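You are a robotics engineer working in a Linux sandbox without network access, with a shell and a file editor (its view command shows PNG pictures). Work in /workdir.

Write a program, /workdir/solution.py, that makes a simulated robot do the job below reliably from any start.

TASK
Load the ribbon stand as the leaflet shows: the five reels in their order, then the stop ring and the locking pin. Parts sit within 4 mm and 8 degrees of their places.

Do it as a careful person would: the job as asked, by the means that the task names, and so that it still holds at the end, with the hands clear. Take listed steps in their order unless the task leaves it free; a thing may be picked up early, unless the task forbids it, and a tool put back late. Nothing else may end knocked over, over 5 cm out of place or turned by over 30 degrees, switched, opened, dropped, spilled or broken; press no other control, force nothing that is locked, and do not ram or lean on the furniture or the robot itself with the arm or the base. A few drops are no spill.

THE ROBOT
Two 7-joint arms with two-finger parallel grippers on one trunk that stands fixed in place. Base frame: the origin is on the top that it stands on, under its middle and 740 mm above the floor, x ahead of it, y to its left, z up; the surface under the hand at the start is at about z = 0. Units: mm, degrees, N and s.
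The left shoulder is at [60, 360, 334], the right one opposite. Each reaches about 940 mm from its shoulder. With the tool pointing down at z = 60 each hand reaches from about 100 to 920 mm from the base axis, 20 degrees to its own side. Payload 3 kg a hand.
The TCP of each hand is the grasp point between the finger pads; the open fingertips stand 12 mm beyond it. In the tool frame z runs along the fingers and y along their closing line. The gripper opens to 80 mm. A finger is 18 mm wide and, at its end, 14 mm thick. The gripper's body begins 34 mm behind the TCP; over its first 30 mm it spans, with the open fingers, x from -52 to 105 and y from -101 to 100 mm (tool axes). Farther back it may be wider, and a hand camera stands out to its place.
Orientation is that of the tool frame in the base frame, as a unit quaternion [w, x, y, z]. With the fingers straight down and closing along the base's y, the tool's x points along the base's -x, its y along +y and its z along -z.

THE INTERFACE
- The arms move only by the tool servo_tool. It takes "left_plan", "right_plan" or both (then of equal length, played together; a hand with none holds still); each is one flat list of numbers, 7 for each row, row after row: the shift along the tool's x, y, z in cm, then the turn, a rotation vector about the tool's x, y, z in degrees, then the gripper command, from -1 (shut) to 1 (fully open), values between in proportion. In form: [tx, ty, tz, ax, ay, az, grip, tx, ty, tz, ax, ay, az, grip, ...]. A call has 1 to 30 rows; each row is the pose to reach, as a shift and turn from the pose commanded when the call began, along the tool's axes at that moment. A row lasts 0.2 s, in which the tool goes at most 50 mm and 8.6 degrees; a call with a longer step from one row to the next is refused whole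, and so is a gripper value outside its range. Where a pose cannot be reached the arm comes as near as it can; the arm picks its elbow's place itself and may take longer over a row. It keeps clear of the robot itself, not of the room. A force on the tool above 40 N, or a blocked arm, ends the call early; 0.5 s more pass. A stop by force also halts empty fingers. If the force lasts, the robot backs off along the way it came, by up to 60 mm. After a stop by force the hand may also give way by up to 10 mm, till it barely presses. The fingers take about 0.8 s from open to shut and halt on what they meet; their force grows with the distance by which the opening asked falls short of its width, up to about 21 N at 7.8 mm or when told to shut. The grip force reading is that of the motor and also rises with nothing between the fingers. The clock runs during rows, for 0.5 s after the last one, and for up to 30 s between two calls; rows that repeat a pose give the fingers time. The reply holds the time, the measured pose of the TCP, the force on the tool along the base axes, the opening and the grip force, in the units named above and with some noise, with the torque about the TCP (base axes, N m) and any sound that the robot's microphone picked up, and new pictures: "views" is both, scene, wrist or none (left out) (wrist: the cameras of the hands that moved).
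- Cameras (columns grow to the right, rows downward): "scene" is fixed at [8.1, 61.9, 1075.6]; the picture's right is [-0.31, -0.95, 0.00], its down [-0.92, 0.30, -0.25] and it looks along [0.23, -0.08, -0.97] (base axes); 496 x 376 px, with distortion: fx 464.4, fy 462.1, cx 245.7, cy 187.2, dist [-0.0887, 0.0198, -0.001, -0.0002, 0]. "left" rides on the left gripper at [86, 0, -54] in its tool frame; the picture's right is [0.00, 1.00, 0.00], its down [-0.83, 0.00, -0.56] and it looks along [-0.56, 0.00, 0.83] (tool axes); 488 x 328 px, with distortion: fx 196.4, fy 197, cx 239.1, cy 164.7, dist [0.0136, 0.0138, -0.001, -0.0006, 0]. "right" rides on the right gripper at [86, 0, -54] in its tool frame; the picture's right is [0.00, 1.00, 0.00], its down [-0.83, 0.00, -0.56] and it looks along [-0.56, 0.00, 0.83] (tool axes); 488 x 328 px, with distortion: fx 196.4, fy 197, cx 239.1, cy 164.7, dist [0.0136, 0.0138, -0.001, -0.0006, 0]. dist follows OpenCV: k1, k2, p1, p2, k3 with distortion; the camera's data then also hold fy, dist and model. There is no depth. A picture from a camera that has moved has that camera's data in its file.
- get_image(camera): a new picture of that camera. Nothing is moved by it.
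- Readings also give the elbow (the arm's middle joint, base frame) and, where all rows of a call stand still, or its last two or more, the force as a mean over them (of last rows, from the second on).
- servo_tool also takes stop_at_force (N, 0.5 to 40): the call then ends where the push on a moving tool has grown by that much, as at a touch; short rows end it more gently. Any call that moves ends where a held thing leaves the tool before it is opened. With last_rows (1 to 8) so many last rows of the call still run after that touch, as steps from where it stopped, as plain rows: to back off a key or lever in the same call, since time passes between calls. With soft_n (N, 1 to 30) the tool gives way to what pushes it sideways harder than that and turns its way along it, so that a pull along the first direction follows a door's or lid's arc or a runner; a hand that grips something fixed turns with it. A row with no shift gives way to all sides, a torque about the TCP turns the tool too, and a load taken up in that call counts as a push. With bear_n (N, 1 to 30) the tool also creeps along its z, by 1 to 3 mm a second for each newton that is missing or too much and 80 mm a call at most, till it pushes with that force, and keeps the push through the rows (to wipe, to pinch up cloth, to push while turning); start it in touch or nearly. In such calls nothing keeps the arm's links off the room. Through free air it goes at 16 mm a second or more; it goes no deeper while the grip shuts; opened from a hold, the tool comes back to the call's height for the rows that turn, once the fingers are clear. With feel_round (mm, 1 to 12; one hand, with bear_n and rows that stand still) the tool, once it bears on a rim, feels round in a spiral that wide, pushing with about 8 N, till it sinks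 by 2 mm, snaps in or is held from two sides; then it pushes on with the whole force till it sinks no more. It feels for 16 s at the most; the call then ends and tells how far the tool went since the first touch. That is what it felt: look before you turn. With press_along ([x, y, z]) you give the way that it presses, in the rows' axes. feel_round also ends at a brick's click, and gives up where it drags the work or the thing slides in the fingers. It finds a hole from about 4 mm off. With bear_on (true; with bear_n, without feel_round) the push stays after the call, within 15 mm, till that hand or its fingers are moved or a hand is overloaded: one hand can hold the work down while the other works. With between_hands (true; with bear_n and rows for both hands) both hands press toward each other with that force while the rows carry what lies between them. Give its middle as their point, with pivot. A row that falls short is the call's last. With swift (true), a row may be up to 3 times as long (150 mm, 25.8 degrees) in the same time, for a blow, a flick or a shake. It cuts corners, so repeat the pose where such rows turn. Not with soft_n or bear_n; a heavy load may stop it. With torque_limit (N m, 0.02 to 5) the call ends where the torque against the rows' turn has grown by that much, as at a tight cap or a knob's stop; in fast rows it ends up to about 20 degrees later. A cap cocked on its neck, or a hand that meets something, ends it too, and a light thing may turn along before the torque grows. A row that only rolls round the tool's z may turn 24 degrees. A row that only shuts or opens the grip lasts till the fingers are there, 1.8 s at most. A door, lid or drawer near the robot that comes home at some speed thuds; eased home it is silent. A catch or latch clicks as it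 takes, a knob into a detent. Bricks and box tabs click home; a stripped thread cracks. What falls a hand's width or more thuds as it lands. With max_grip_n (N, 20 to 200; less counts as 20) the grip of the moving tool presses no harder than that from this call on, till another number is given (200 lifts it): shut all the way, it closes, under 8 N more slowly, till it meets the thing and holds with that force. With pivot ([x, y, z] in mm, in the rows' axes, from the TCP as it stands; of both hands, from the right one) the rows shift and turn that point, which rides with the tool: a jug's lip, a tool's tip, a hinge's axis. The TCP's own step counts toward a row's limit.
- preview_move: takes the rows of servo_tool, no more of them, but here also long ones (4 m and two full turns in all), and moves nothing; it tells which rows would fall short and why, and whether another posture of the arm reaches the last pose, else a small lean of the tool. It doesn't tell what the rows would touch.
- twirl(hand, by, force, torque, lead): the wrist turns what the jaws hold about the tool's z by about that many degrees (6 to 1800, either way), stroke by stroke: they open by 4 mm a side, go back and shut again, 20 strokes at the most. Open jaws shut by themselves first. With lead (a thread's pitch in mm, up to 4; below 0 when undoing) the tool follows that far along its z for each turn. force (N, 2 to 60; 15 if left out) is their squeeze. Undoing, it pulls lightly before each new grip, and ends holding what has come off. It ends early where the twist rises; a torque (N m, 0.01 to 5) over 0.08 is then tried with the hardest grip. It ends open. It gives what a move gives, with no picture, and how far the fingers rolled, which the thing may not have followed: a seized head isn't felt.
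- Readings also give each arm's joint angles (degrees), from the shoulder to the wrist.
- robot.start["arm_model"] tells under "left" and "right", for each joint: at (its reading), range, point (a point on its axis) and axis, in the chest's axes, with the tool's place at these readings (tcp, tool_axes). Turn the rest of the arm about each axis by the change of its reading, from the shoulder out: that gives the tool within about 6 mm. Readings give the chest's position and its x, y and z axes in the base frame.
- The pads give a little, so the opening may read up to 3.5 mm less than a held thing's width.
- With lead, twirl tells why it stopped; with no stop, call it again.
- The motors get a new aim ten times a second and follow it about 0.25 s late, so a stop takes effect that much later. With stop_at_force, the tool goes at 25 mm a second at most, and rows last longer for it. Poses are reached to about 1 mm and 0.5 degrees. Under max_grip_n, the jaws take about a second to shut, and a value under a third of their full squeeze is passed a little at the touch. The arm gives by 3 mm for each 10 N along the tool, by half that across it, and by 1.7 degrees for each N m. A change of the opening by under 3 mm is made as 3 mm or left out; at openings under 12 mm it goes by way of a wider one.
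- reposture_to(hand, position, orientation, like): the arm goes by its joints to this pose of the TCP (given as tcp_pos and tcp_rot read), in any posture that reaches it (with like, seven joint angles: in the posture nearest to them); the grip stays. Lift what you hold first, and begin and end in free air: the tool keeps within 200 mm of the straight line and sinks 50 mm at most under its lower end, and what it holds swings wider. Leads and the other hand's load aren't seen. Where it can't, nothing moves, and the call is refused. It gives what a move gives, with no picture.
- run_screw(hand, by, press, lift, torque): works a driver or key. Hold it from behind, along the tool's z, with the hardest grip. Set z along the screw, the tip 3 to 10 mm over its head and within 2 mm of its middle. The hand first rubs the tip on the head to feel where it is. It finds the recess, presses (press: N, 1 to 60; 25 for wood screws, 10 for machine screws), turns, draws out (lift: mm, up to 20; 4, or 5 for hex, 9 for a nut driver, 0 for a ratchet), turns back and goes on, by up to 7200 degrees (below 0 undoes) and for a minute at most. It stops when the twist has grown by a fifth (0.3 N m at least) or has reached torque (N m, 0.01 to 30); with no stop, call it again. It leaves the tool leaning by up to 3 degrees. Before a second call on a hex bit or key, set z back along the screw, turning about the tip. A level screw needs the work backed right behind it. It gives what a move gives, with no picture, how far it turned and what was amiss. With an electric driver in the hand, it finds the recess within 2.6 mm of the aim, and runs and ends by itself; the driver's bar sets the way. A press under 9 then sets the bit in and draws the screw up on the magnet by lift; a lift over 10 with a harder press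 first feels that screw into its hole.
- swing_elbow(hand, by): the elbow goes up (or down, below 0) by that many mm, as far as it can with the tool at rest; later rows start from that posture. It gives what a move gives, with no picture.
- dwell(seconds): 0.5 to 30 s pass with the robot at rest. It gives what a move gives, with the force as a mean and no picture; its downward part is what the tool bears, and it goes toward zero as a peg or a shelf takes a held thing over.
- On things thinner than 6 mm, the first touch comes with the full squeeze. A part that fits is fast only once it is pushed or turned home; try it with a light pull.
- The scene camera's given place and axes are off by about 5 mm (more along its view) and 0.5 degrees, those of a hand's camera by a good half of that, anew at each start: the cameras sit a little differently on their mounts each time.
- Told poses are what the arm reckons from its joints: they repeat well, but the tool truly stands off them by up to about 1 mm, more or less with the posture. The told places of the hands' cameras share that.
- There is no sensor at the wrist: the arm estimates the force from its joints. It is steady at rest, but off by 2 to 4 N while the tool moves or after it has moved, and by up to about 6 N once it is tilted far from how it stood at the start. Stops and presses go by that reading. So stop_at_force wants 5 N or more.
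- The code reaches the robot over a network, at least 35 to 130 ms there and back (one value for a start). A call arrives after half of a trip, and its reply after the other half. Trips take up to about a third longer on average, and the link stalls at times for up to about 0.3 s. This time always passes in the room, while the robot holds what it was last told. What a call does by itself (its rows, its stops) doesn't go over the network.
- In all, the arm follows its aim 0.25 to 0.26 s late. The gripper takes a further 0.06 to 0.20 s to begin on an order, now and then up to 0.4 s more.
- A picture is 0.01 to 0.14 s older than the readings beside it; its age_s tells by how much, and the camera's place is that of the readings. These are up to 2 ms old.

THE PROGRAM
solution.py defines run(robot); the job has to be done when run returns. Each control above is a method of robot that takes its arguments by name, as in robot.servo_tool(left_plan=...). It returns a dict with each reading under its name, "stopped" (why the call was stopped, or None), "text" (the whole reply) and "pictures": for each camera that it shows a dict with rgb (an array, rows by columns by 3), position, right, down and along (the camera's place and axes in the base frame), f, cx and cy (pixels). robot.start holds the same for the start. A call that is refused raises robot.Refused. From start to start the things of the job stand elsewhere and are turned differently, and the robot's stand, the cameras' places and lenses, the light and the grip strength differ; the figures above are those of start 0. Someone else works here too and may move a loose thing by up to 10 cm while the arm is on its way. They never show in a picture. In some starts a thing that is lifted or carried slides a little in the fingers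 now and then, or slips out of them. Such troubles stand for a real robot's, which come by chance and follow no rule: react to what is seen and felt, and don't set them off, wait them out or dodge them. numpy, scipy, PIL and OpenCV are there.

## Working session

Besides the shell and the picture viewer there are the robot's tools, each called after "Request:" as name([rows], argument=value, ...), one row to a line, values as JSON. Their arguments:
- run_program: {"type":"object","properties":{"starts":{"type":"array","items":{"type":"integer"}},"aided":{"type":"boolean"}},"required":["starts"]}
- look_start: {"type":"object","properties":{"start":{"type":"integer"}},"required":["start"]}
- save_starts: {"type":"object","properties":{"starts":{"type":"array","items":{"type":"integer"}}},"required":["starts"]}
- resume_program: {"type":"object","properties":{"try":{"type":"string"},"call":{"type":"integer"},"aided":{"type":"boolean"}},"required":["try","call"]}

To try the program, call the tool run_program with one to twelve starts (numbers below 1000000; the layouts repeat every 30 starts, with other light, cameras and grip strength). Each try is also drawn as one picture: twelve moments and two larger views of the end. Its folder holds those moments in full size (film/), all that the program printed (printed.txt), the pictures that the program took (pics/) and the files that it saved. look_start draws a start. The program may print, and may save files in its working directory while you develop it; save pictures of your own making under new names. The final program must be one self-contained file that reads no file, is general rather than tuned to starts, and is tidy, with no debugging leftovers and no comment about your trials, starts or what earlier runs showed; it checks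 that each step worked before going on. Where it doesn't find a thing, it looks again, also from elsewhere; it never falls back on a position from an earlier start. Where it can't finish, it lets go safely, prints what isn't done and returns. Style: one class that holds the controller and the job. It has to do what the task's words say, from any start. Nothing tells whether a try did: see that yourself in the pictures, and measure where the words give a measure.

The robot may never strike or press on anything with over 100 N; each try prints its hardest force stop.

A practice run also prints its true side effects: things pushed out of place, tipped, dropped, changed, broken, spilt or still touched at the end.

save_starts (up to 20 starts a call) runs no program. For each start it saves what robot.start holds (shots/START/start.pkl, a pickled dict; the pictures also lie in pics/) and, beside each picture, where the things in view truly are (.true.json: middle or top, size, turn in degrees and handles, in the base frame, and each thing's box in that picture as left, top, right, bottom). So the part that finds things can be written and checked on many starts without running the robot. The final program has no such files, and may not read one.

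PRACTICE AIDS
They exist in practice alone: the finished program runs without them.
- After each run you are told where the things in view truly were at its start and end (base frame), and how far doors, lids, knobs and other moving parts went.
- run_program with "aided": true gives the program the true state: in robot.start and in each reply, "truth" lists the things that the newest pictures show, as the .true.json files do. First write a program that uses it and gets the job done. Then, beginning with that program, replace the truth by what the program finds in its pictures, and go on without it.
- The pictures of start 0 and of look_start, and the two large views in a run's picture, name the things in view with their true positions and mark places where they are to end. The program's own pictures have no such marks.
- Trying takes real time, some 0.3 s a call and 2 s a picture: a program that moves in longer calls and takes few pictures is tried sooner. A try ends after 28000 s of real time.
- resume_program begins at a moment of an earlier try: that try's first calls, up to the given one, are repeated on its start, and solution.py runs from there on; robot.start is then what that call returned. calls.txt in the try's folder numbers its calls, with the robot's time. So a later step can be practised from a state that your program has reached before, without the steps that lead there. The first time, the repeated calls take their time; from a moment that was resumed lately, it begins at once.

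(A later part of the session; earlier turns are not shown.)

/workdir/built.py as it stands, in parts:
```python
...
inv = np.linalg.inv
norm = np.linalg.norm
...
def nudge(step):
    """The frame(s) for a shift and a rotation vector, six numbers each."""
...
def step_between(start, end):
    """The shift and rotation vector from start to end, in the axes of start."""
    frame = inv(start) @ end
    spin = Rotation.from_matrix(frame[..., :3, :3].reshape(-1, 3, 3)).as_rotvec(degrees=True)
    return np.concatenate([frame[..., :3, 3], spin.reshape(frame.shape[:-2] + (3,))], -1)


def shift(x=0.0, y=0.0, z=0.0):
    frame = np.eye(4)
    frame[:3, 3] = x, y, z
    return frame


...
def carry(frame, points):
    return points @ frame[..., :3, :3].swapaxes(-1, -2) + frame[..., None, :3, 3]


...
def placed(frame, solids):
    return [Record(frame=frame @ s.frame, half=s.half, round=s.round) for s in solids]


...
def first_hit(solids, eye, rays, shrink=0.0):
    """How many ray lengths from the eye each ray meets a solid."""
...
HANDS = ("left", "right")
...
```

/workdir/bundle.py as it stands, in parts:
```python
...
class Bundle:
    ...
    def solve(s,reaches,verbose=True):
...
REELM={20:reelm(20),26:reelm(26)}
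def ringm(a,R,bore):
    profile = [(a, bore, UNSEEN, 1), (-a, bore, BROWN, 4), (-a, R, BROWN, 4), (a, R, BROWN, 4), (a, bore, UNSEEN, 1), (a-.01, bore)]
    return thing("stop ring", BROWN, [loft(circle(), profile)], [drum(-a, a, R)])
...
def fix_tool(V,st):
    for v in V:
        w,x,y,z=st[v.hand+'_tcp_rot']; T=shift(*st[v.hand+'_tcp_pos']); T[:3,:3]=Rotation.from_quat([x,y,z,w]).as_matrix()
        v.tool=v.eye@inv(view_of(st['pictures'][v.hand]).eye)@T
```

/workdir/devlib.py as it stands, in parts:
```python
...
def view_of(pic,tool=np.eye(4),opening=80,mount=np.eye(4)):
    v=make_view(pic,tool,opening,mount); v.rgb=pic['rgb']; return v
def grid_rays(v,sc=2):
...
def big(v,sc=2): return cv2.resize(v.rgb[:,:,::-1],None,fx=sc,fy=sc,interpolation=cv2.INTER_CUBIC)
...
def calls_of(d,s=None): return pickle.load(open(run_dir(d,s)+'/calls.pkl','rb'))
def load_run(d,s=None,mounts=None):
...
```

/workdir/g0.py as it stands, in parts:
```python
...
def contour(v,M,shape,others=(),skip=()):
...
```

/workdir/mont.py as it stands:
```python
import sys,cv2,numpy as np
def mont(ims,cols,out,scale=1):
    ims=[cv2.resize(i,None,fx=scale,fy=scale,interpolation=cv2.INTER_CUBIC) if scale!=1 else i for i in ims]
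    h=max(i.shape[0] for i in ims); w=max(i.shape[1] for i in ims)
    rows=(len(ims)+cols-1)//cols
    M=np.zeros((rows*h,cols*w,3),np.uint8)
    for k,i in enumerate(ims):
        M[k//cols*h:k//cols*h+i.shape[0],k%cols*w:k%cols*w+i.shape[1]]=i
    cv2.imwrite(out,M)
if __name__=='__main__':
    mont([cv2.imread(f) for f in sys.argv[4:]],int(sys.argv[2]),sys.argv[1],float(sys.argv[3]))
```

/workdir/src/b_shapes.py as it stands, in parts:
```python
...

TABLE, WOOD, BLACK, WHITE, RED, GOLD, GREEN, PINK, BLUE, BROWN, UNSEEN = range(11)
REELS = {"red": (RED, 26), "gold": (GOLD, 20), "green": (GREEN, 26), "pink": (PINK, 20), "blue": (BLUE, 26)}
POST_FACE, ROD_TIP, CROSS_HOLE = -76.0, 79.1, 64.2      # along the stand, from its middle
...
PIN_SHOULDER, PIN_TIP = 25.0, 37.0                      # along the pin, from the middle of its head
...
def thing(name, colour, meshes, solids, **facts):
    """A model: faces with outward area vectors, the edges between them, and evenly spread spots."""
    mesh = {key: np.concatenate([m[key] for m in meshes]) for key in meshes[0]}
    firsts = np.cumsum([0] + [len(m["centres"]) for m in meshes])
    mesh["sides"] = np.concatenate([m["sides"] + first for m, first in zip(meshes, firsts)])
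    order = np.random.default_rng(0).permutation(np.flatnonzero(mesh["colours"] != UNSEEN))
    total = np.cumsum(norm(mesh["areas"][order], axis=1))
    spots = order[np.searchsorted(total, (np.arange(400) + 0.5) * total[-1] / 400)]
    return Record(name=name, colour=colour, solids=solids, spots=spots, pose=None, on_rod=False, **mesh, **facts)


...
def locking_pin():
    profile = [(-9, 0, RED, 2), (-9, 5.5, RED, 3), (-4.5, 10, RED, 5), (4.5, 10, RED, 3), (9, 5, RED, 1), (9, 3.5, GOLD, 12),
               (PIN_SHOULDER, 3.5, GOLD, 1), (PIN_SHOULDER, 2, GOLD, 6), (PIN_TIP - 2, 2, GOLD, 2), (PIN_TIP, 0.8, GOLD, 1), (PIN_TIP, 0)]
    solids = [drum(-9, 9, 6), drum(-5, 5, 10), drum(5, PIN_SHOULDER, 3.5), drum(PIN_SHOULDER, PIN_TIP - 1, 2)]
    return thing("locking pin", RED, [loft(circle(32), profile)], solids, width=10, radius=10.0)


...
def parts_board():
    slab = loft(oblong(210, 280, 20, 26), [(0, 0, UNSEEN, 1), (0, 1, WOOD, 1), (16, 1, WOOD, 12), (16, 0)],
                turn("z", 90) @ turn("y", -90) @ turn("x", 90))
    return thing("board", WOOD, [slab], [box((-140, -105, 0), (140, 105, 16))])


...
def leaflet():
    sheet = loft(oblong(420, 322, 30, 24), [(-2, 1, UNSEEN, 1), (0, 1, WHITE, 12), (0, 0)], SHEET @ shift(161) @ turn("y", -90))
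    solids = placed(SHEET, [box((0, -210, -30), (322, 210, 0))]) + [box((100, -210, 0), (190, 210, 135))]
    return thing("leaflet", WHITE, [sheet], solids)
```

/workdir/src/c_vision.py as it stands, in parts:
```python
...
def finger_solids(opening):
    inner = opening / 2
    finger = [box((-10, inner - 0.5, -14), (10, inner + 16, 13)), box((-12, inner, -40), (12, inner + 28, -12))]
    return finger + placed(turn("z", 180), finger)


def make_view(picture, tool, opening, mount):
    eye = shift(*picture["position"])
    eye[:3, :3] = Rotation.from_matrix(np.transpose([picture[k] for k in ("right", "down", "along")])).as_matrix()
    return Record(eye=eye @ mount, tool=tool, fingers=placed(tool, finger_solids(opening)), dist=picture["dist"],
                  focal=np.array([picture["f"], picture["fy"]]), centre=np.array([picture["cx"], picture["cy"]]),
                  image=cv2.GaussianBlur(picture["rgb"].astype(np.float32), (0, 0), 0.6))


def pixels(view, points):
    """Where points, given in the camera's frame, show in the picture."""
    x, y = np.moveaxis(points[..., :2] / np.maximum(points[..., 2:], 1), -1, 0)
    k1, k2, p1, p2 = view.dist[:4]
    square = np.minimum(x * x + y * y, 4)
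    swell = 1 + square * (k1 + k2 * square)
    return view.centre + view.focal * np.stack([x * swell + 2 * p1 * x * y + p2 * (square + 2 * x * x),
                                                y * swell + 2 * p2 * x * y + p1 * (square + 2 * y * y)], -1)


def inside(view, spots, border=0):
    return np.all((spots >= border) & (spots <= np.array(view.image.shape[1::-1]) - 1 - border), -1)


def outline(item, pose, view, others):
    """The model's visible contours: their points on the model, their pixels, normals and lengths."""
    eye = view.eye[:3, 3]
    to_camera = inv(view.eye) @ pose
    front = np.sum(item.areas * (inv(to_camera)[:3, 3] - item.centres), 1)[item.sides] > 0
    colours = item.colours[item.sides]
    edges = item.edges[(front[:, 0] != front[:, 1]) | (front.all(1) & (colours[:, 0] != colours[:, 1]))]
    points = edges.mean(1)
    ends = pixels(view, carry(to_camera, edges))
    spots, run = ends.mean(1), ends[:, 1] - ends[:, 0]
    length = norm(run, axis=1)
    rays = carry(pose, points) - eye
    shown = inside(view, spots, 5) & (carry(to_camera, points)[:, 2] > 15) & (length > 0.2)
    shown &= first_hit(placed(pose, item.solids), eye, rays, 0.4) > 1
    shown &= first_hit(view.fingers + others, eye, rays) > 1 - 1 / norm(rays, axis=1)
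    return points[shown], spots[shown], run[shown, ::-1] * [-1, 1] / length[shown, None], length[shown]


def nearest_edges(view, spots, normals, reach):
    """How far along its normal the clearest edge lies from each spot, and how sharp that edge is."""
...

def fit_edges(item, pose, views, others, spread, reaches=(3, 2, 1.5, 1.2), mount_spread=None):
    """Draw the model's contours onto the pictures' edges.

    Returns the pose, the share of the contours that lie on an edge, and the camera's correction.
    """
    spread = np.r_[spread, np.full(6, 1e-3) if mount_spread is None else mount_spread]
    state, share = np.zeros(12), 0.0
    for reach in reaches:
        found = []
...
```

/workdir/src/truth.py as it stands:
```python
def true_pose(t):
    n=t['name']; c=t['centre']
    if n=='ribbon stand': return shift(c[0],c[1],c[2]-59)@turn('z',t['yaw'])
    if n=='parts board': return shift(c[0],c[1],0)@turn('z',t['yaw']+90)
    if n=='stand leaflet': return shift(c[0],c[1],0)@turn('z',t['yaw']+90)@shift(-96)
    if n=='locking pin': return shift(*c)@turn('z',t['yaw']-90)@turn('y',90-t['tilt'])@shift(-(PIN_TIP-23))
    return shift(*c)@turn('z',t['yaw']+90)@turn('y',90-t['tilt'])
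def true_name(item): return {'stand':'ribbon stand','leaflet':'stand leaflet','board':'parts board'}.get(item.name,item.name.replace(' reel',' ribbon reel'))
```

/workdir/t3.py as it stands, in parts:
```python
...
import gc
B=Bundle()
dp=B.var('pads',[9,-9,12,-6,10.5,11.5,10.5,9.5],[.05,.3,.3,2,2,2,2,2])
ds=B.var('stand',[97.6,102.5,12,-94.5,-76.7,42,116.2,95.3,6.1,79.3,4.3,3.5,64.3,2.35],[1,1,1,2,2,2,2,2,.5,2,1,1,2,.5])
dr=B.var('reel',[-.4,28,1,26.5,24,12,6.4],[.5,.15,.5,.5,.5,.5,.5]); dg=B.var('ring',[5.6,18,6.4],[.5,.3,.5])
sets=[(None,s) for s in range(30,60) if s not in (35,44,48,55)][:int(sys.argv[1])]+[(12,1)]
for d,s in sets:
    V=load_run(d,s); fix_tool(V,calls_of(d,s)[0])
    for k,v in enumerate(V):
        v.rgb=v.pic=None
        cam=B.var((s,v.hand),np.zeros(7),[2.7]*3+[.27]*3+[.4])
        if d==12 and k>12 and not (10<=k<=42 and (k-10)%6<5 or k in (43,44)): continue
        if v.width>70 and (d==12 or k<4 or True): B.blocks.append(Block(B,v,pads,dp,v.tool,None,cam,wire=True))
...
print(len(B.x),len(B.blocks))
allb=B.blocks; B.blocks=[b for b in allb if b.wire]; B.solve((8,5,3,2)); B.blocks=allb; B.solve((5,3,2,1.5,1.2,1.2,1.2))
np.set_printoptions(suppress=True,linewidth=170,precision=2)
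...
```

```bash
cd /workdir; export OMP_NUM_THREADS=1 OPENBLAS_NUM_THREADS=1; python3 - <<'E'
s=open('src/b_shapes.py').read()
s=s.replace("TABLE, WOOD, BLACK, WHITE, RED, GOLD, GREEN, PINK, BLUE, BROWN, UNSEEN = range(11)\n",
'''RED, GOLD, GREEN, PINK, BLUE, BROWN, BRASS, WOOD, PLY, BLACK, PAPER, WHITE, TABLE, UNSEEN = range(14)
SHADES = {      # hue and its play; least and greatest saturation; least and greatest brightness
    RED: (0, 10, 0.45, 2, 35, 300), GOLD: (42, 4.5, 0.48, 2, 60, 300), GREEN: (135, 28, 0.27, 2, 25, 300),
    PINK: (342, 12, 0.25, 0.62, 60, 300), BLUE: (212, 14, 0.28, 2, 40, 300), BROWN: (29.5, 4.5, 0.5, 2, 30, 300),
    BRASS: (55, 18, 0.36, 2, 30, 300), WOOD: (35, 6, 0.38, 0.68, 60, 300), PLY: (36, 10, 0.19, 0.4, 70, 300),
    BLACK: (0, 999, -1, 0.33, -50, 95), PAPER: (25, 45, -1, 0.16, 130, 300), WHITE: (0, 999, -1, 0.45, 45, 300),
    TABLE: (138, 32, 0.06, 0.24, 45, 300)}
''')
s=s.replace("(9, 3.5, GOLD, 12)","(9, 3.5, BRASS, 12)").replace("(PIN_SHOULDER, 3.5, GOLD, 1), (PIN_SHOULDER, 2, GOLD, 6), (PIN_TIP - 2, 2, GOLD, 2), (PIN_TIP, 0.8, GOLD, 1)","(PIN_SHOULDER, 3.5, BRASS, 1), (PIN_SHOULDER, 2, BRASS, 6), (PIN_TIP - 2, 2, BRASS, 2), (PIN_TIP, 0.8, BRASS, 1)")
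s=s.replace('(0, 1, WOOD, 1), (16, 1, WOOD, 12)','(0, 1, PLY, 1), (16, 1, PLY, 12)').replace('thing("board", WOOD','thing("board", PLY').replace('(0, 1, WHITE, 12)','(0, 1, PAPER, 12)').replace('thing("leaflet", WHITE','thing("leaflet", PAPER')
s=s.replace("    return Record(name=name, colour=colour, solids=solids, spots=spots, pose=None, on_rod=False, **mesh, **facts)",
"    return Record(name=name, colour=colour, solids=solids, spots=spots, surface=total[-1], pose=None, on_rod=False, **mesh, **facts)")
s=s.replace('''    order = np.random.default_rng(0).permutation(np.flatnonzero(mesh["colours"] != UNSEEN))
    total = np.cumsum(norm(mesh["areas"][order], axis=1))
    spots = order[np.searchsorted(total, (np.arange(400) + 0.5) * total[-1] / 400)]
''','''    total = np.cumsum(norm(mesh["areas"], axis=1) * (mesh["colours"] != UNSEEN))
    spots = np.searchsorted(total, (np.arange(1, 301) * 0.618034) % 1 * total[-1])
''')
s+='''
def finger_pads(opening):
    """The clear edges of the two black pads in the tool's frame, as a model whose every edge is a contour."""
    lines = [((8.9, 1.5, 9.75), (8.9, 8.5, 9.75), 4), ((8.9, 9.5, 8.5), (8.9, 9.65, -4), 8),
             ((6.9, 8.3, -5.5), (-6.3, 8.25, -5.5), 6), ((-7.95, 1.5, -5.5), (-7.95, 7.3, -5.5), 4)]
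    chains = [np.linspace(start, end, count + 1) + [0, opening / 2, 0] for start, end, count in lines]
    edges = np.concatenate([np.stack([chain[:-1], chain[1:]], 1) * [1, side, 1] for chain in chains for side in (1, -1)])
    return Record(edges=edges, sides=np.tile([0, 1], (len(edges), 1)), centres=np.zeros((2, 3)),
                  areas=np.array([[1, 0, 0], [-1, 0, 0]]), colours=np.array([BLACK, BLACK]), solids=[])

'''
open('src/b_shapes.py','w').write(s)

s=open('src/c_vision.py').read()
a=s.index('def make_view'); b=s.index('def pixels')
s=s[:a]+'''def told_eye(picture):
    eye = shift(*picture["position"])
    eye[:3, :3] = Rotation.from_matrix(np.transpose([picture[k] for k in ("right", "down", "along")])).as_matrix()
    return eye


def ramp(value, low, high, soft):
    return np.clip(np.minimum(value - low, high - value) / soft + 0.5, 0, 1)


def likeness(image):
    """For each colour a map of how well each pixel has it, from 0 to 1."""
    hue, saturation, brightness = np.moveaxis(cv2.cvtColor(image, cv2.COLOR_RGB2HSV), -1, 0)
    saturation = saturation * brightness / (brightness + 10)
    maps = np.zeros((UNSEEN,) + hue.shape, np.float32)
    for colour, (middle, play, pale, deep, dark, light) in SHADES.items():
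        off = (hue - middle + 180) % 360 - 180
        maps[colour] = (ramp(off, -play, play, play / 2) * ramp(brightness, dark, light, 30)
                        * ramp(saturation, pale, deep, 0.03 + 0.25 * saturation))
    return maps


def make_view(picture, camera, opening):
    tool = told_eye(picture) @ inv(camera.told)
    image = cv2.GaussianBlur(picture["rgb"].astype(np.float32), (0, 0), 0.6) * camera.gains
    return Record(picture=picture, tool=tool, eye=tool @ camera.place, fingers=placed(tool, finger_solids(opening)),
                  dist=picture["dist"], focal=np.array([picture["f"], picture["fy"]]),
                  centre=np.array([picture["cx"], picture["cy"]]), image=image, maps=likeness(image))


'''+s[b:]
a=s.index('def outline')
s=s[:a]+'''def rays_through(view, spots):
    """The rays through pixels, in the base frame, each one unit deep along the camera's axis."""
    lens = np.array([[view.focal[0], 0, view.centre[0]], [0, view.focal[1], view.centre[1]], [0, 0, 1]])
    flat = cv2.undistortPoints(spots.reshape(-1, 1, 2).astype(float), lens, np.array(view.dist)).reshape(spots.shape)
    return np.concatenate([flat, np.ones_like(flat[..., :1])], -1) @ view.eye[:3, :3].T


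def depth_map(view, solids):
    """How deep in the picture the first of the solids stands at each pixel."""
    height, width = view.image.shape[:2]
    rays = rays_through(view, np.dstack(np.meshgrid(np.arange(1.5, width, 4), np.arange(1.5, height, 4))))
    return first_hit(solids, view.eye[:3, 3], rays).repeat(4, 0).repeat(4, 1)[:height, :width]


def sample(view, maps, layers, points):
    """The maps' values where points, given in the camera's frame, show; and whether they are in the picture."""
    spots = pixels(view, points)
    shown = inside(view, spots) & (points[..., 2] > 15)
    columns, rows = np.moveaxis(np.where(shown[..., None], spots + 0.5, 0).astype(int), -1, 0)
    return [values[layers, rows, columns] if values.ndim == 3 else values[rows, columns] for values in maps], shown


def evidence(view, item):
    """For each colour a map of how each pixel speaks for (1) or against (-1) a thing's face of that colour."""
    maps = view.maps - view.maps[TABLE]
    if item.colour <= BROWN:
        maps[:BRASS] = 2 * view.maps[:BRASS] - 1
        maps[WHITE] = -view.maps[item.colour] - view.maps[TABLE] / 2
    return maps


def agreement(item, poses, sights, count=300):
    """For each pose: the pixels that agree with the model less those that don't, and all that it shows in."""
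    spots = item.spots[:count]
    normals = item.areas[spots] / norm(item.areas[spots], axis=1, keepdims=True)
    agree, area = np.zeros((2, len(poses)))
    for view, maps, depths in sights:
        to_camera = inv(view.eye) @ poses
        points = carry(to_camera, item.centres[spots])
        (votes, depth), shown = sample(view, (maps, depths), item.colours[spots], points)
        facing = np.maximum(0, -np.sum(normals @ to_camera[:, :3, :3].swapaxes(1, 2) * points, -1))
        cover = facing / np.maximum(points[..., 2], 15) ** 3 * (shown & (points[..., 2] < depth + 2))
        cover *= view.focal[0] ** 2 * item.surface / count
        agree += np.sum(cover * votes, 1)
        area += np.sum(cover, 1)
    return agree, area


def climb(seeds, worth, spread, rounds, chance):
    """Improve the best of the seed poses by ever smaller random steps; returns the best pose reached."""
    poses, worths = seeds, worth(seeds, 80)
    for keep, size in zip(np.geomspace(24, 1, rounds).round().astype(int), np.geomspace(1, 0.07, rounds)):
        poses = poses[np.argsort(-worths)[:keep]]
        steps = chance.normal(size=(len(poses), max(16, 200 // len(poses)), 6)) * spread * size
        steps[:, 0] = 0
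        trials = poses[:, None] @ nudge(steps)
        values = worth(trials.reshape(-1, 4, 4), 120 if size > 0.3 else 300).reshape(steps.shape[:2])
        poses, worths = trials[np.arange(len(poses)), values.argmax(1)], values.max(1)
    return poses[worths.argmax()]


def seeds_in(item, sights, heights, rests, chance):
    """Poses that put a thing where pixels of its colour are, turned at random from its resting attitudes."""
    points = []
    for view, maps, depths in sights:
        rows, columns = np.nonzero((maps[item.colour] > 0.3) & (depths > 0))
        if len(rows):
            chosen = chance.integers(len(rows), size=1600 // len(sights))
            rays = rays_through(view, np.c_[columns[chosen], rows[chosen]])
            reach = (chance.uniform(*heights, len(rays)) - view.eye[2, 3]) / np.minimum(rays[:, 2], -0.01)
            points.append(view.eye[:3, 3] + rays * reach[:, None])
    points = np.concatenate(points or [np.zeros((0, 3))])
    steps = np.c_[points, np.zeros((len(points), 2)), chance.uniform(-180, 180, len(points))]
    return nudge(steps) @ np.array(rests)[chance.integers(len(rests), size=len(points))]


'''+s[a:]
a=s.index('def fit_edges')
s=s[:a]+'''def fit_edges(item, pose, views, others, spread, reaches=(3, 2, 1.5, 1.2)):
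    """Draw the model's contours onto the pictures' edges: the pose, and the share of them that lie on one."""
    state, spread, share = np.zeros(6), np.array(spread, float), 0.0
    for reach in reaches:
        found = []
        for view in views:
            points, spots, normals, length = outline(item, pose @ nudge(state), view, others)
            if len(points):
                off, sharp = nearest_edges(view, spots, normals, reach)
                weight = np.minimum(sharp / 30, 1) * (sharp > 6) * np.minimum(length / 3, 1)
                found.append((view, points, spots + normals * off[:, None], normals, weight))
        if not found:
            return pose, 0.0
        weights = np.concatenate([f[4] for f in found])
        for _ in range(3):
            poses = pose @ nudge(state + np.vstack([np.zeros(6), 1e-3 * np.eye(6)]))
            misses = np.hstack([np.sum((pixels(view, carry(inv(view.eye) @ poses, points)) - seen) * normals, -1)
                                for view, points, seen, normals, _ in found])
            miss, slopes = misses[0], (misses[1:] - misses[0]) / 1e-3
            trust = slopes * weights / (1 + (miss / (reach / 4)) ** 2) / 0.5 ** 2
            state -= np.linalg.solve(trust @ slopes.T + np.diag(spread ** -2), trust @ miss + state / spread ** 2)
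        share = np.mean((np.abs(miss) < 0.8) & (weights > 0))
    return pose @ nudge(state), share


def calibrate(camera, views, opening):
    """Find how a camera sits on its mount, and its colour cast, from the fingers in its pictures."""
    views = [Record(**{**vars(view), "eye": camera.place, "fingers": []}) for view in views]
    pose, share = fit_edges(finger_pads(opening), np.eye(4), views, [], (3, 3, 3, 0.3, 0.3, 0.3), (9, 6, 4, 3, 2, 1.5, 1.2))
    camera.place = inv(pose) @ camera.place
    flanks = np.array([(9, side * (opening / 2 + y), z) for side in (1, -1) for y, z in ((12, 4), (12.5, 0), (13, -3), (17, -15))])
    columns, rows = pixels(views[0], carry(inv(camera.place), flanks)).round().astype(int).T
    grey = np.median([view.image[rows, columns] for view in views], (0, 1))
    camera.gains = camera.gains * grey.mean() / grey
    return share


def ground_map(views, colour, points):
    """How well each point has a colour, in the view that shows it best."""
    found = [sample(view, [view.maps[colour]], None, carry(inv(view.eye), points)) for view in views]
    return np.max([values * shown for (values,), shown in found], 0)


def table_ends(views):
    """How far the table top reaches: to the right, to the left and ahead."""
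    ahead, across = np.arange(100, 1000, 10.0), np.arange(-1000, 1001, 10.0)
    top = ground_map(views, TABLE, np.dstack(np.meshgrid(ahead, across, [0.0], indexing="ij")).reshape(len(ahead), -1, 3))
    top = cv2.medianBlur(top.astype(np.float32), 3) > 0.5
    columns, rows = across[top[:40].mean(0) > 0.5], ahead[top.mean(1) > 0.15]
    return columns.min(), columns.max(), rows.max()

'''
open('src/c_vision.py','w').write(s)
s=open('devlib.py').read()
s=s.replace("""    v=make_view(pic,tool,opening,mount); v.rgb=pic['rgb']; return v""","""    told=inv(tool)@told_eye(pic); v=make_view(pic,Record(told=told,place=told@mount,gains=np.ones(3,np.float32)),opening); v.rgb=pic['rgb']; return v""")
s+='''
def tool_of(r,h):
    w,x,y,z=r[h+'_tcp_rot']; T=shift(*r[h+'_tcp_pos']); T[:3,:3]=Rotation.from_quat([x,y,z,w]).as_matrix(); return T
def cal_run(d,s=None):
    """views of a run, calibrated as the program does"""
    st,C=calls_of(d,s); V=load_run(d,s); cams={}
    for h in HANDS:
        told=inv(tool_of(st,h))@told_eye(st['pictures'][h]); cam=cams[h]=Record(told=told,place=told,gains=np.ones(3,np.float32))
        cam.share=calibrate(cam,[make_view(v.pic,cam,v.width) for v in V[:4] if v.hand==h],80.)
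    for v in V: vars(v).update(vars(make_view(v.pic,cams[v.hand],v.width)))
    return V,cams,st
PAL=np.array([(0,0,255),(0,215,255),(0,140,0),(200,120,255),(255,60,0),(0,60,130),(0,255,150),(0,130,255),(150,200,235),(40,40,40),(255,255,255),(0,0,0),(170,200,150)],np.float32)
def classes(v):
    m=v.maps.copy(); m[WHITE]=0; m[BRASS]*=.45; return (PAL[m.argmax(0)]*m.max(0)[...,None]+(1-m.max(0)[...,None])*np.array([128,0,128])).astype(np.uint8)
'''
open('devlib.py','w').write(s)
E
python3 - <<'E'
import re
s=open('/workdir/src/c_vision.py').read()
s=s.replace('np.dstack(np.meshgrid(ahead, across, [0.0], indexing="ij")).reshape(len(ahead), -1, 3))','np.dstack(np.meshgrid(ahead, across, [0.0], indexing="ij")))')
open('/workdir/src/c_vision.py','w').write(s)
E
cat > t2.py <<'E'
from devlib import *
BM=pickle.load(open('bundle.pkl','rb')); ims=[]; D=[]
for s in range(30,60):
    V,cams,st=cal_run(None,s)
    for h in HANDS:
        if (s,h) in BM: D.append(step_between(cams[h].told@nudge(BM[(s,h)][:6])@inv(cams[h].told),cams[h].place@inv(cams[h].told)))
    print(s,[round(c.share,2) for c in cams.values()],[int(x) for x in table_ends(V[:4])],end=' | ')
    if s in (31,40,49,59): ims+=[big(V[1],1),classes(V[1]),classes(V[-1])]
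print(np.mean(D,0).round(2),np.std(D,0).round(2),np.abs(D).max(0).round(2))
mont(ims,3,'v/a.png')
E
python3 t2.py
```

```text
30 [np.float64(1.0), np.float64(0.95)] [-750, 580, 720] | 31 [np.float64(1.0), np.float64(1.0)] [-740, 580, 720] | 32 [np.float64(1.0), np.float64(1.0)] [-740, 590, 730] | 33 [np.float64(0.99), np.float64(0.69)] [-790, 540, 680] | 34 [np.float64(0.99), np.float64(1.0)] [-740, 590, 720] | 35 [np.float64(1.0), np.float64(0.99)] [-750, 580, 730] | 36 [np.float64(1.0), np.float64(1.0)] [-740, 580, 720] | 37 [np.float64(1.0), np.float64(1.0)] [-790, 540, 670] | 38 [np.float64(1.0), np.float64(1.0)] [-740, 590, 730] | 39 [np.float64(1.0), np.float64(1.0)] [-790, 540, 730] | 40 [np.float64(0.99), np.float64(1.0)] [-740, 580, 720] | 41 [np.float64(0.99), np.float64(1.0)] [-750, 590, 720] | 42 [np.float64(0.99), np.float64(0.99)] [-690, 640, 720] | 43 [np.float64(0.97), np.float64(0.99)] [-740, 580, 670] | 44 [np.float64(1.0), np.float64(1.0)] [-740, 590, 730] | 45 [np.float64(1.0), np.float64(1.0)] [-700, 640, 730] | 46 [np.float64(1.0), np.float64(0.95)] [-750, 580, 720] | 47 [np.float64(1.0), np.float64(1.0)] [-650, 680, 720] | 48 [np.float64(1.0), np.float64(0.99)] [-800, 540, 730] | 49 [np.float64(0.6), np.float64(0.99)] [-790, 530, 720] | 50 [np.float64(1.0), np.float64(0.98)] [-750, 580, 720] | 51 [np.float64(1.0), np.float64(1.0)] [-690, 630, 730] | 52 [np.float64(0.98), np.float64(0.93)] [-690, 630, 670] | 53 [np.float64(1.0), np.float64(1.0)] [-740, 590, 720] | 54 [np.float64(1.0), np.float64(1.0)] [-740, 580, 730] | 55 [np.float64(1.0), np.float64(1.0)] [-740, 580, 730] | 56 [np.float64(1.0), np.float64(1.0)] [-740, 580, 720] | 57 [np.float64(0.99), np.float64(0.99)] [-790, 530, 680] | 58 [np.float64(0.62), np.float64(0.98)] [-800, 530, 670] |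 59 [np.float64(1.0), np.float64(1.0)] [-740, 590, 720] | [ 1.13 -0.13 -0.85  0.03 -0.04  0.02] [1.79 1.3  1.69 0.24 0.22 0.16] [4.38 2.67 8.98 1.03 0.8  0.74]
```

View /workdir/v/a.png

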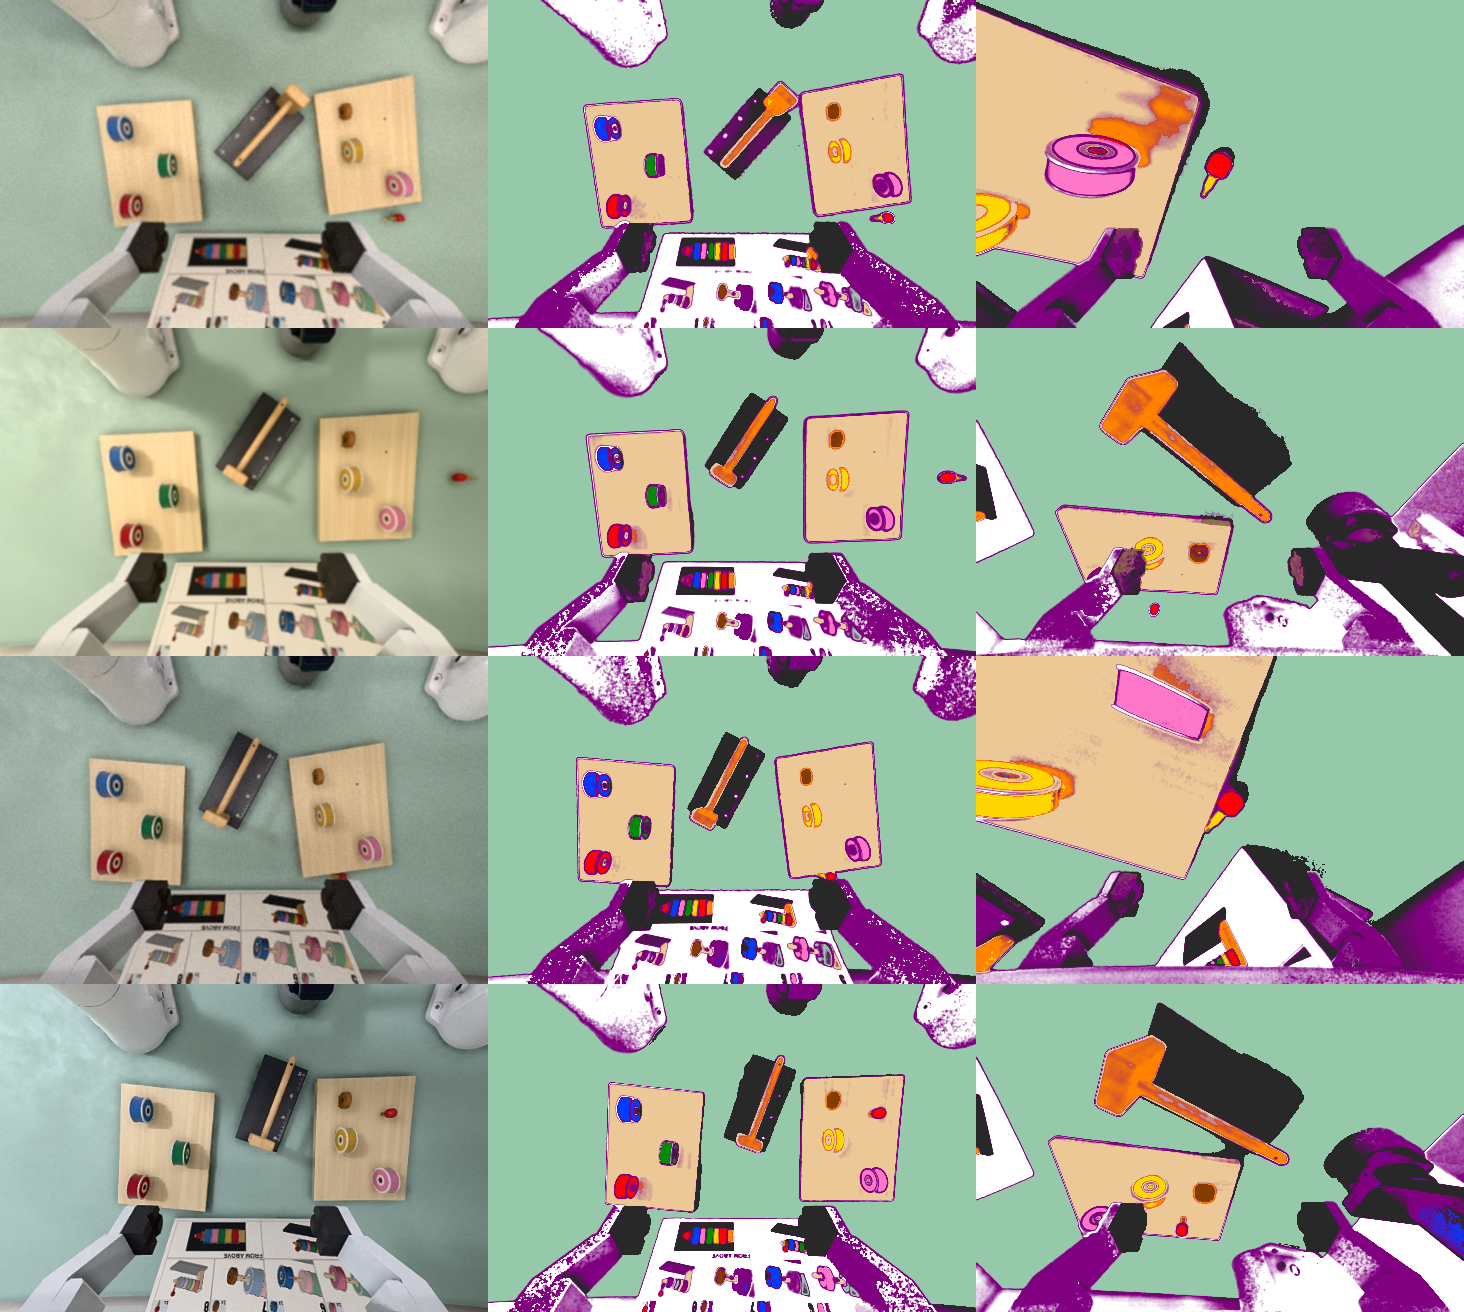

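```bash
cd /workdir; export OMP_NUM_THREADS=1 OPENBLAS_NUM_THREADS=1; cat > t2.py <<'E'
from devlib import *
np.set_printoptions(suppress=True,linewidth=170,precision=2)
BM=pickle.load(open('bundle.pkl','rb')); ims=[]; D=[]
for s in (30,31,32,33,49,58):
    V,cams,st=cal_run(None,s)
    for h in HANDS:
        print(s,h,BM[(s,h)],step_between(cams[h].told,cams[h].place),round(cams[h].share,2))
print(cams['left'].told)
E
python3 t2.py
```

```text
30 left [ 0.27  0.84  1.84  0.49  0.43  0.31 -0.57] [ 3.08 -1.59 -2.06  0.13  0.07  0.05] 1.0
30 right [-0.2   0.77  0.85 -0.04  0.05  0.02 -0.03] [-2.77 -0.86 -3.27  0.1   0.19  0.18] 0.95
31 left [-2.95 -1.92  2.66 -0.24  0.18 -0.07  0.33] [-2.68 -1.68  2.83 -0.08  0.06 -0.01] 1.0
31 right [-3.03  0.76  2.14 -0.07 -0.09 -0.02  0.04] [-3.09  0.8   2.21 -0.05 -0.06 -0.03] 1.0
32 left [-0.45  0.07 -5.13  0.22  0.02  0.19  0.28] [-0.5  -0.34 -4.79  0.01  0.04  0.17] 1.0
32 right [ 0.47 -2.26  1.42  0.14  0.02  0.07 -0.  ] [ 0.51 -2.28  1.38  0.15  0.01  0.09] 1.0
33 left [ 0.64  0.65 -2.58  0.13 -0.07 -0.2   0.36] [ 0.73  0.6  -2.2   0.1  -0.11 -0.21] 0.99
33 right [-1.38  0.91  3.27  0.03 -0.06 -0.02  0.05] [ 0.9   2.78 -6.35  0.05 -0.25 -0.52] 0.69
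49 left [ 1.18  4.54  0.17  0.75 -0.26  0.1  -1.66] [-1.65  2.17 -5.38 -0.04 -0.07 -0.06] 0.6
49 right [-1.27  0.86  3.77 -0.09 -0.01 -0.06  0.06] [-3.55 -0.85 -0.13  0.   -0.04  0.15] 0.99
58 left [-0.62  2.3  -0.39  0.26  0.5   0.24 -1.69] [ 0.11  1.61 -1.12 -0.08 -0.04  0.  ] 0.62
58 right [ 1.43 -1.46  0.4  -0.07  0.02  0.05 -0.05] [ 1.46 -1.48  0.54 -0.12  0.01  0.04] 0.98
[[ -0.    -0.83  -0.56  86.1 ]
 [  1.    -0.     0.    -0.01]
 [ -0.    -0.56   0.83 -54.5 ]
 [  0.     0.     0.     1.  ]]
```

```bash
cd /workdir; export OMP_NUM_THREADS=1 OPENBLAS_NUM_THREADS=1; python3 - <<'E'
s=open('src/c_vision.py').read()
s=s.replace('''    pose, share = fit_edges(finger_pads(opening), np.eye(4), views, [], (3, 3, 3, 0.3, 0.3, 0.3), (9, 6, 4, 3, 2, 1.5, 1.2))
''','''    fits = [fit_edges(finger_pads(opening), shift(*start), views, [], (9, 9, 9, 0.3, 0.3, 0.3), (6, 4, 3, 2, 1.5, 1.2))
            for start in itertools.product((0, -4, 4), repeat=3)]
    pose, share = max(fits, key=lambda fit: fit[1])
''')
open('src/c_vision.py','w').write(s)
s=open('t3.py').read()
s=s.replace("V=load_run(d,s); fix_tool(V,calls_of(d,s)[0])","V=load_run(d,s); fix_tool(V,calls_of(d,s)[0]); cams=CAMS[s]")
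s=s.replace("B=Bundle()","B=Bundle(); CAMS=pickle.load(open('cams.pkl','rb'))")
s=s.replace("        if d==12 and k>12 and not","        B.x[cam[:6]]=step_between(cams[v.hand].told,cams[v.hand].place); v.maps=v.picture=None\n        if d==12 and k>12 and not")
s=s.replace("[9,-9,12,-6,10.5,11.5,10.5,9.5],[.05,.3,.3,2,2,2,2,2]","[8.9,-7.95,9.75,-5.5,9.5,9.65,8.3,8.25],[.5,1,2,2,2,2,2,2]").replace("B.solve((8,5,3,2))","B.solve((2,))").replace("[.27]*3+[.4]","[.27]*3+[.3]").replace("[2.7]*3","[2.2,2.2,4]")
s=s.replace("[-.4,28,1,26.5,24,12,6.4],[.5,.15,.5,.5","[0,27.9,1.5,26.3,23.9,12,6.4],[.5,.15,.5,.01")
open('t3.py','w').write(s)
s=open('bundle.py').read()
s=s.replace("""    profile = [(a, bore, UNSEEN, 1), (-a, bore, BROWN, 4), (-a, R, BROWN, 4), (a, R, BROWN, 4), (a, bore, UNSEEN, 1), (a-.01, bore)]""","""    profile = [(a, bore, UNSEEN, 1), (-a, bore, BROWN, 4), (-a, R-c, BROWN, 1),(c-a, R, BROWN, 4), (a-c, R, BROWN, 1),(a, R-c, BROWN, 4), (a, bore, UNSEEN, 1), (a-.01, bore)]""").replace("def ringm(a,R,bore)","def ringm(a,R,bore,c)")
open('bundle.py','w').write(s)
E
sed -i "s/\[5.6,18,6.4\],\[.5,.3,.5\]/[5.9,18,6.4,.8],[.2,.3,.5,.5]/" t3.py
cat > t2.py <<'E'
from devlib import *
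np.set_printoptions(suppress=True,linewidth=170,precision=2)
CAMS={}; t=time.time()
for d,s in [(None,s) for s in range(30,60)]+[(12,1)]:
    CAMS[s]=cal_run(d,s)[1]
pickle.dump(CAMS,open('cams.pkl','wb'))
M=np.array([step_between(c.told,c.place) for x in CAMS.values() for c in x.values()]); print(M.mean(0),M.std(0),abs(M).max(0),sorted(round(float(c.share),2) for x in CAMS.values() for c in x.values())[:8],time.time()-t)
E
python3 t2.py; python3 t3.py 26 > v/o.txt; sed -n '8,18p;31,46p' v/o.txt
```

```text
[-0.03 -0.18 -0.52  0.04 -0.02  0.01] [1.76 1.67 3.23 0.07 0.11 0.19] [ 3.96  3.67 10.21  0.16  0.29  0.42] [0.93, 0.95, 0.95, 0.97, 0.98, 0.98, 0.98, 0.98] 59.15842938423157
1.2 43233 med 0.142 share 0.93
1.2 43151 med 0.138 share 0.94
pads [ 8.83 -7.11  9.5  -6.21  9.29  9.42  7.63  7.58] 
     [0.3  0.39 0.27 0.22 0.19 0.19 0.2  0.19]
stand [ 97.68 102.8   11.88 -94.38 -76.61  41.92 116.1   95.16   6.15  79.21   4.26   3.6   64.25   2.25] 
     [0.09 0.11 0.2  0.08 0.07 0.06 0.13 0.13 0.01 0.08 0.19 0.08 0.07 0.03]
reel [ 0.16 27.84  1.68 26.3  23.8  11.95  6.31] 
     [0.02 0.02 0.02 0.01 0.02 0.01 0.01]
ring [ 5.95 17.86  6.39  0.94] 
     [0.05 0.04 0.04 0.1 ]
[-0.19  0.23 -0.28  0.03  0.03  0.   -0.02] [1.7  1.73 3.24 0.12 0.15 0.2  0.13]
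[ 0.92 -0.93 -0.51  0.04 -0.06 -0.05  0.14] [ 1.46 -0.59  0.16  0.17  0.43  0.23 -0.04]
kin [ 0.09 -0.01 -0.01  0.    0.01  0.  ] [0.24 0.28 0.21 0.03 0.03 0.02]
(1, 'red ribbon reel', 'held', 13) [ 0.39  0.01  0.08 -0.   -0.14  0.31]
(1, 'red ribbon reel', 'held', 14) [ 0.68  0.01 -0.3   0.   -0.04  0.33]
(1, 'gold ribbon reel', 'held', 19) [ 0.91  0.02  0.58  0.   -0.07  0.28]
(1, 'gold ribbon reel', 'held', 20) [ 0.72  0.03 -0.16  0.   -0.34  0.18]
(1, 'green ribbon reel', 'held', 25) [ 0.51  0.    0.04 -0.   -0.56  0.51]
(1, 'green ribbon reel', 'held', 26) [ 0.2   0.01  0.12  0.   -0.42  0.47]
(1, 'pink ribbon reel', 'held', 31) [ 1.1   0.03 -0.35  0.   -0.61 -0.11]
(1, 'pink ribbon reel', 'held', 32) [ 0.97  0.03  0.44  0.   -0.6  -0.13]
(1, 'blue ribbon reel', 'held', 37) [ 1.    0.01 -0.48  0.   -0.29  0.3 ]
(1, 'blue ribbon reel', 'held', 38) [ 0.61  0.02  0.24  0.   -0.48  0.26]
(1, 'stop ring', 'held', 43) [ 0.69  0.09  0.04  0.   -3.71 -0.51]
(1, 'stop ring', 'held', 44) [ 0.44 -0.08  0.8  -0.   -1.66 -0.41]
[-0.09 -0.09 -0.07  0.    0.12  0.05] [ 0.02  0.06  0.03  0.    0.14 -0.03]
[('red ribbon reel', 90)] [ 0.21 -0.   -0.98]
```

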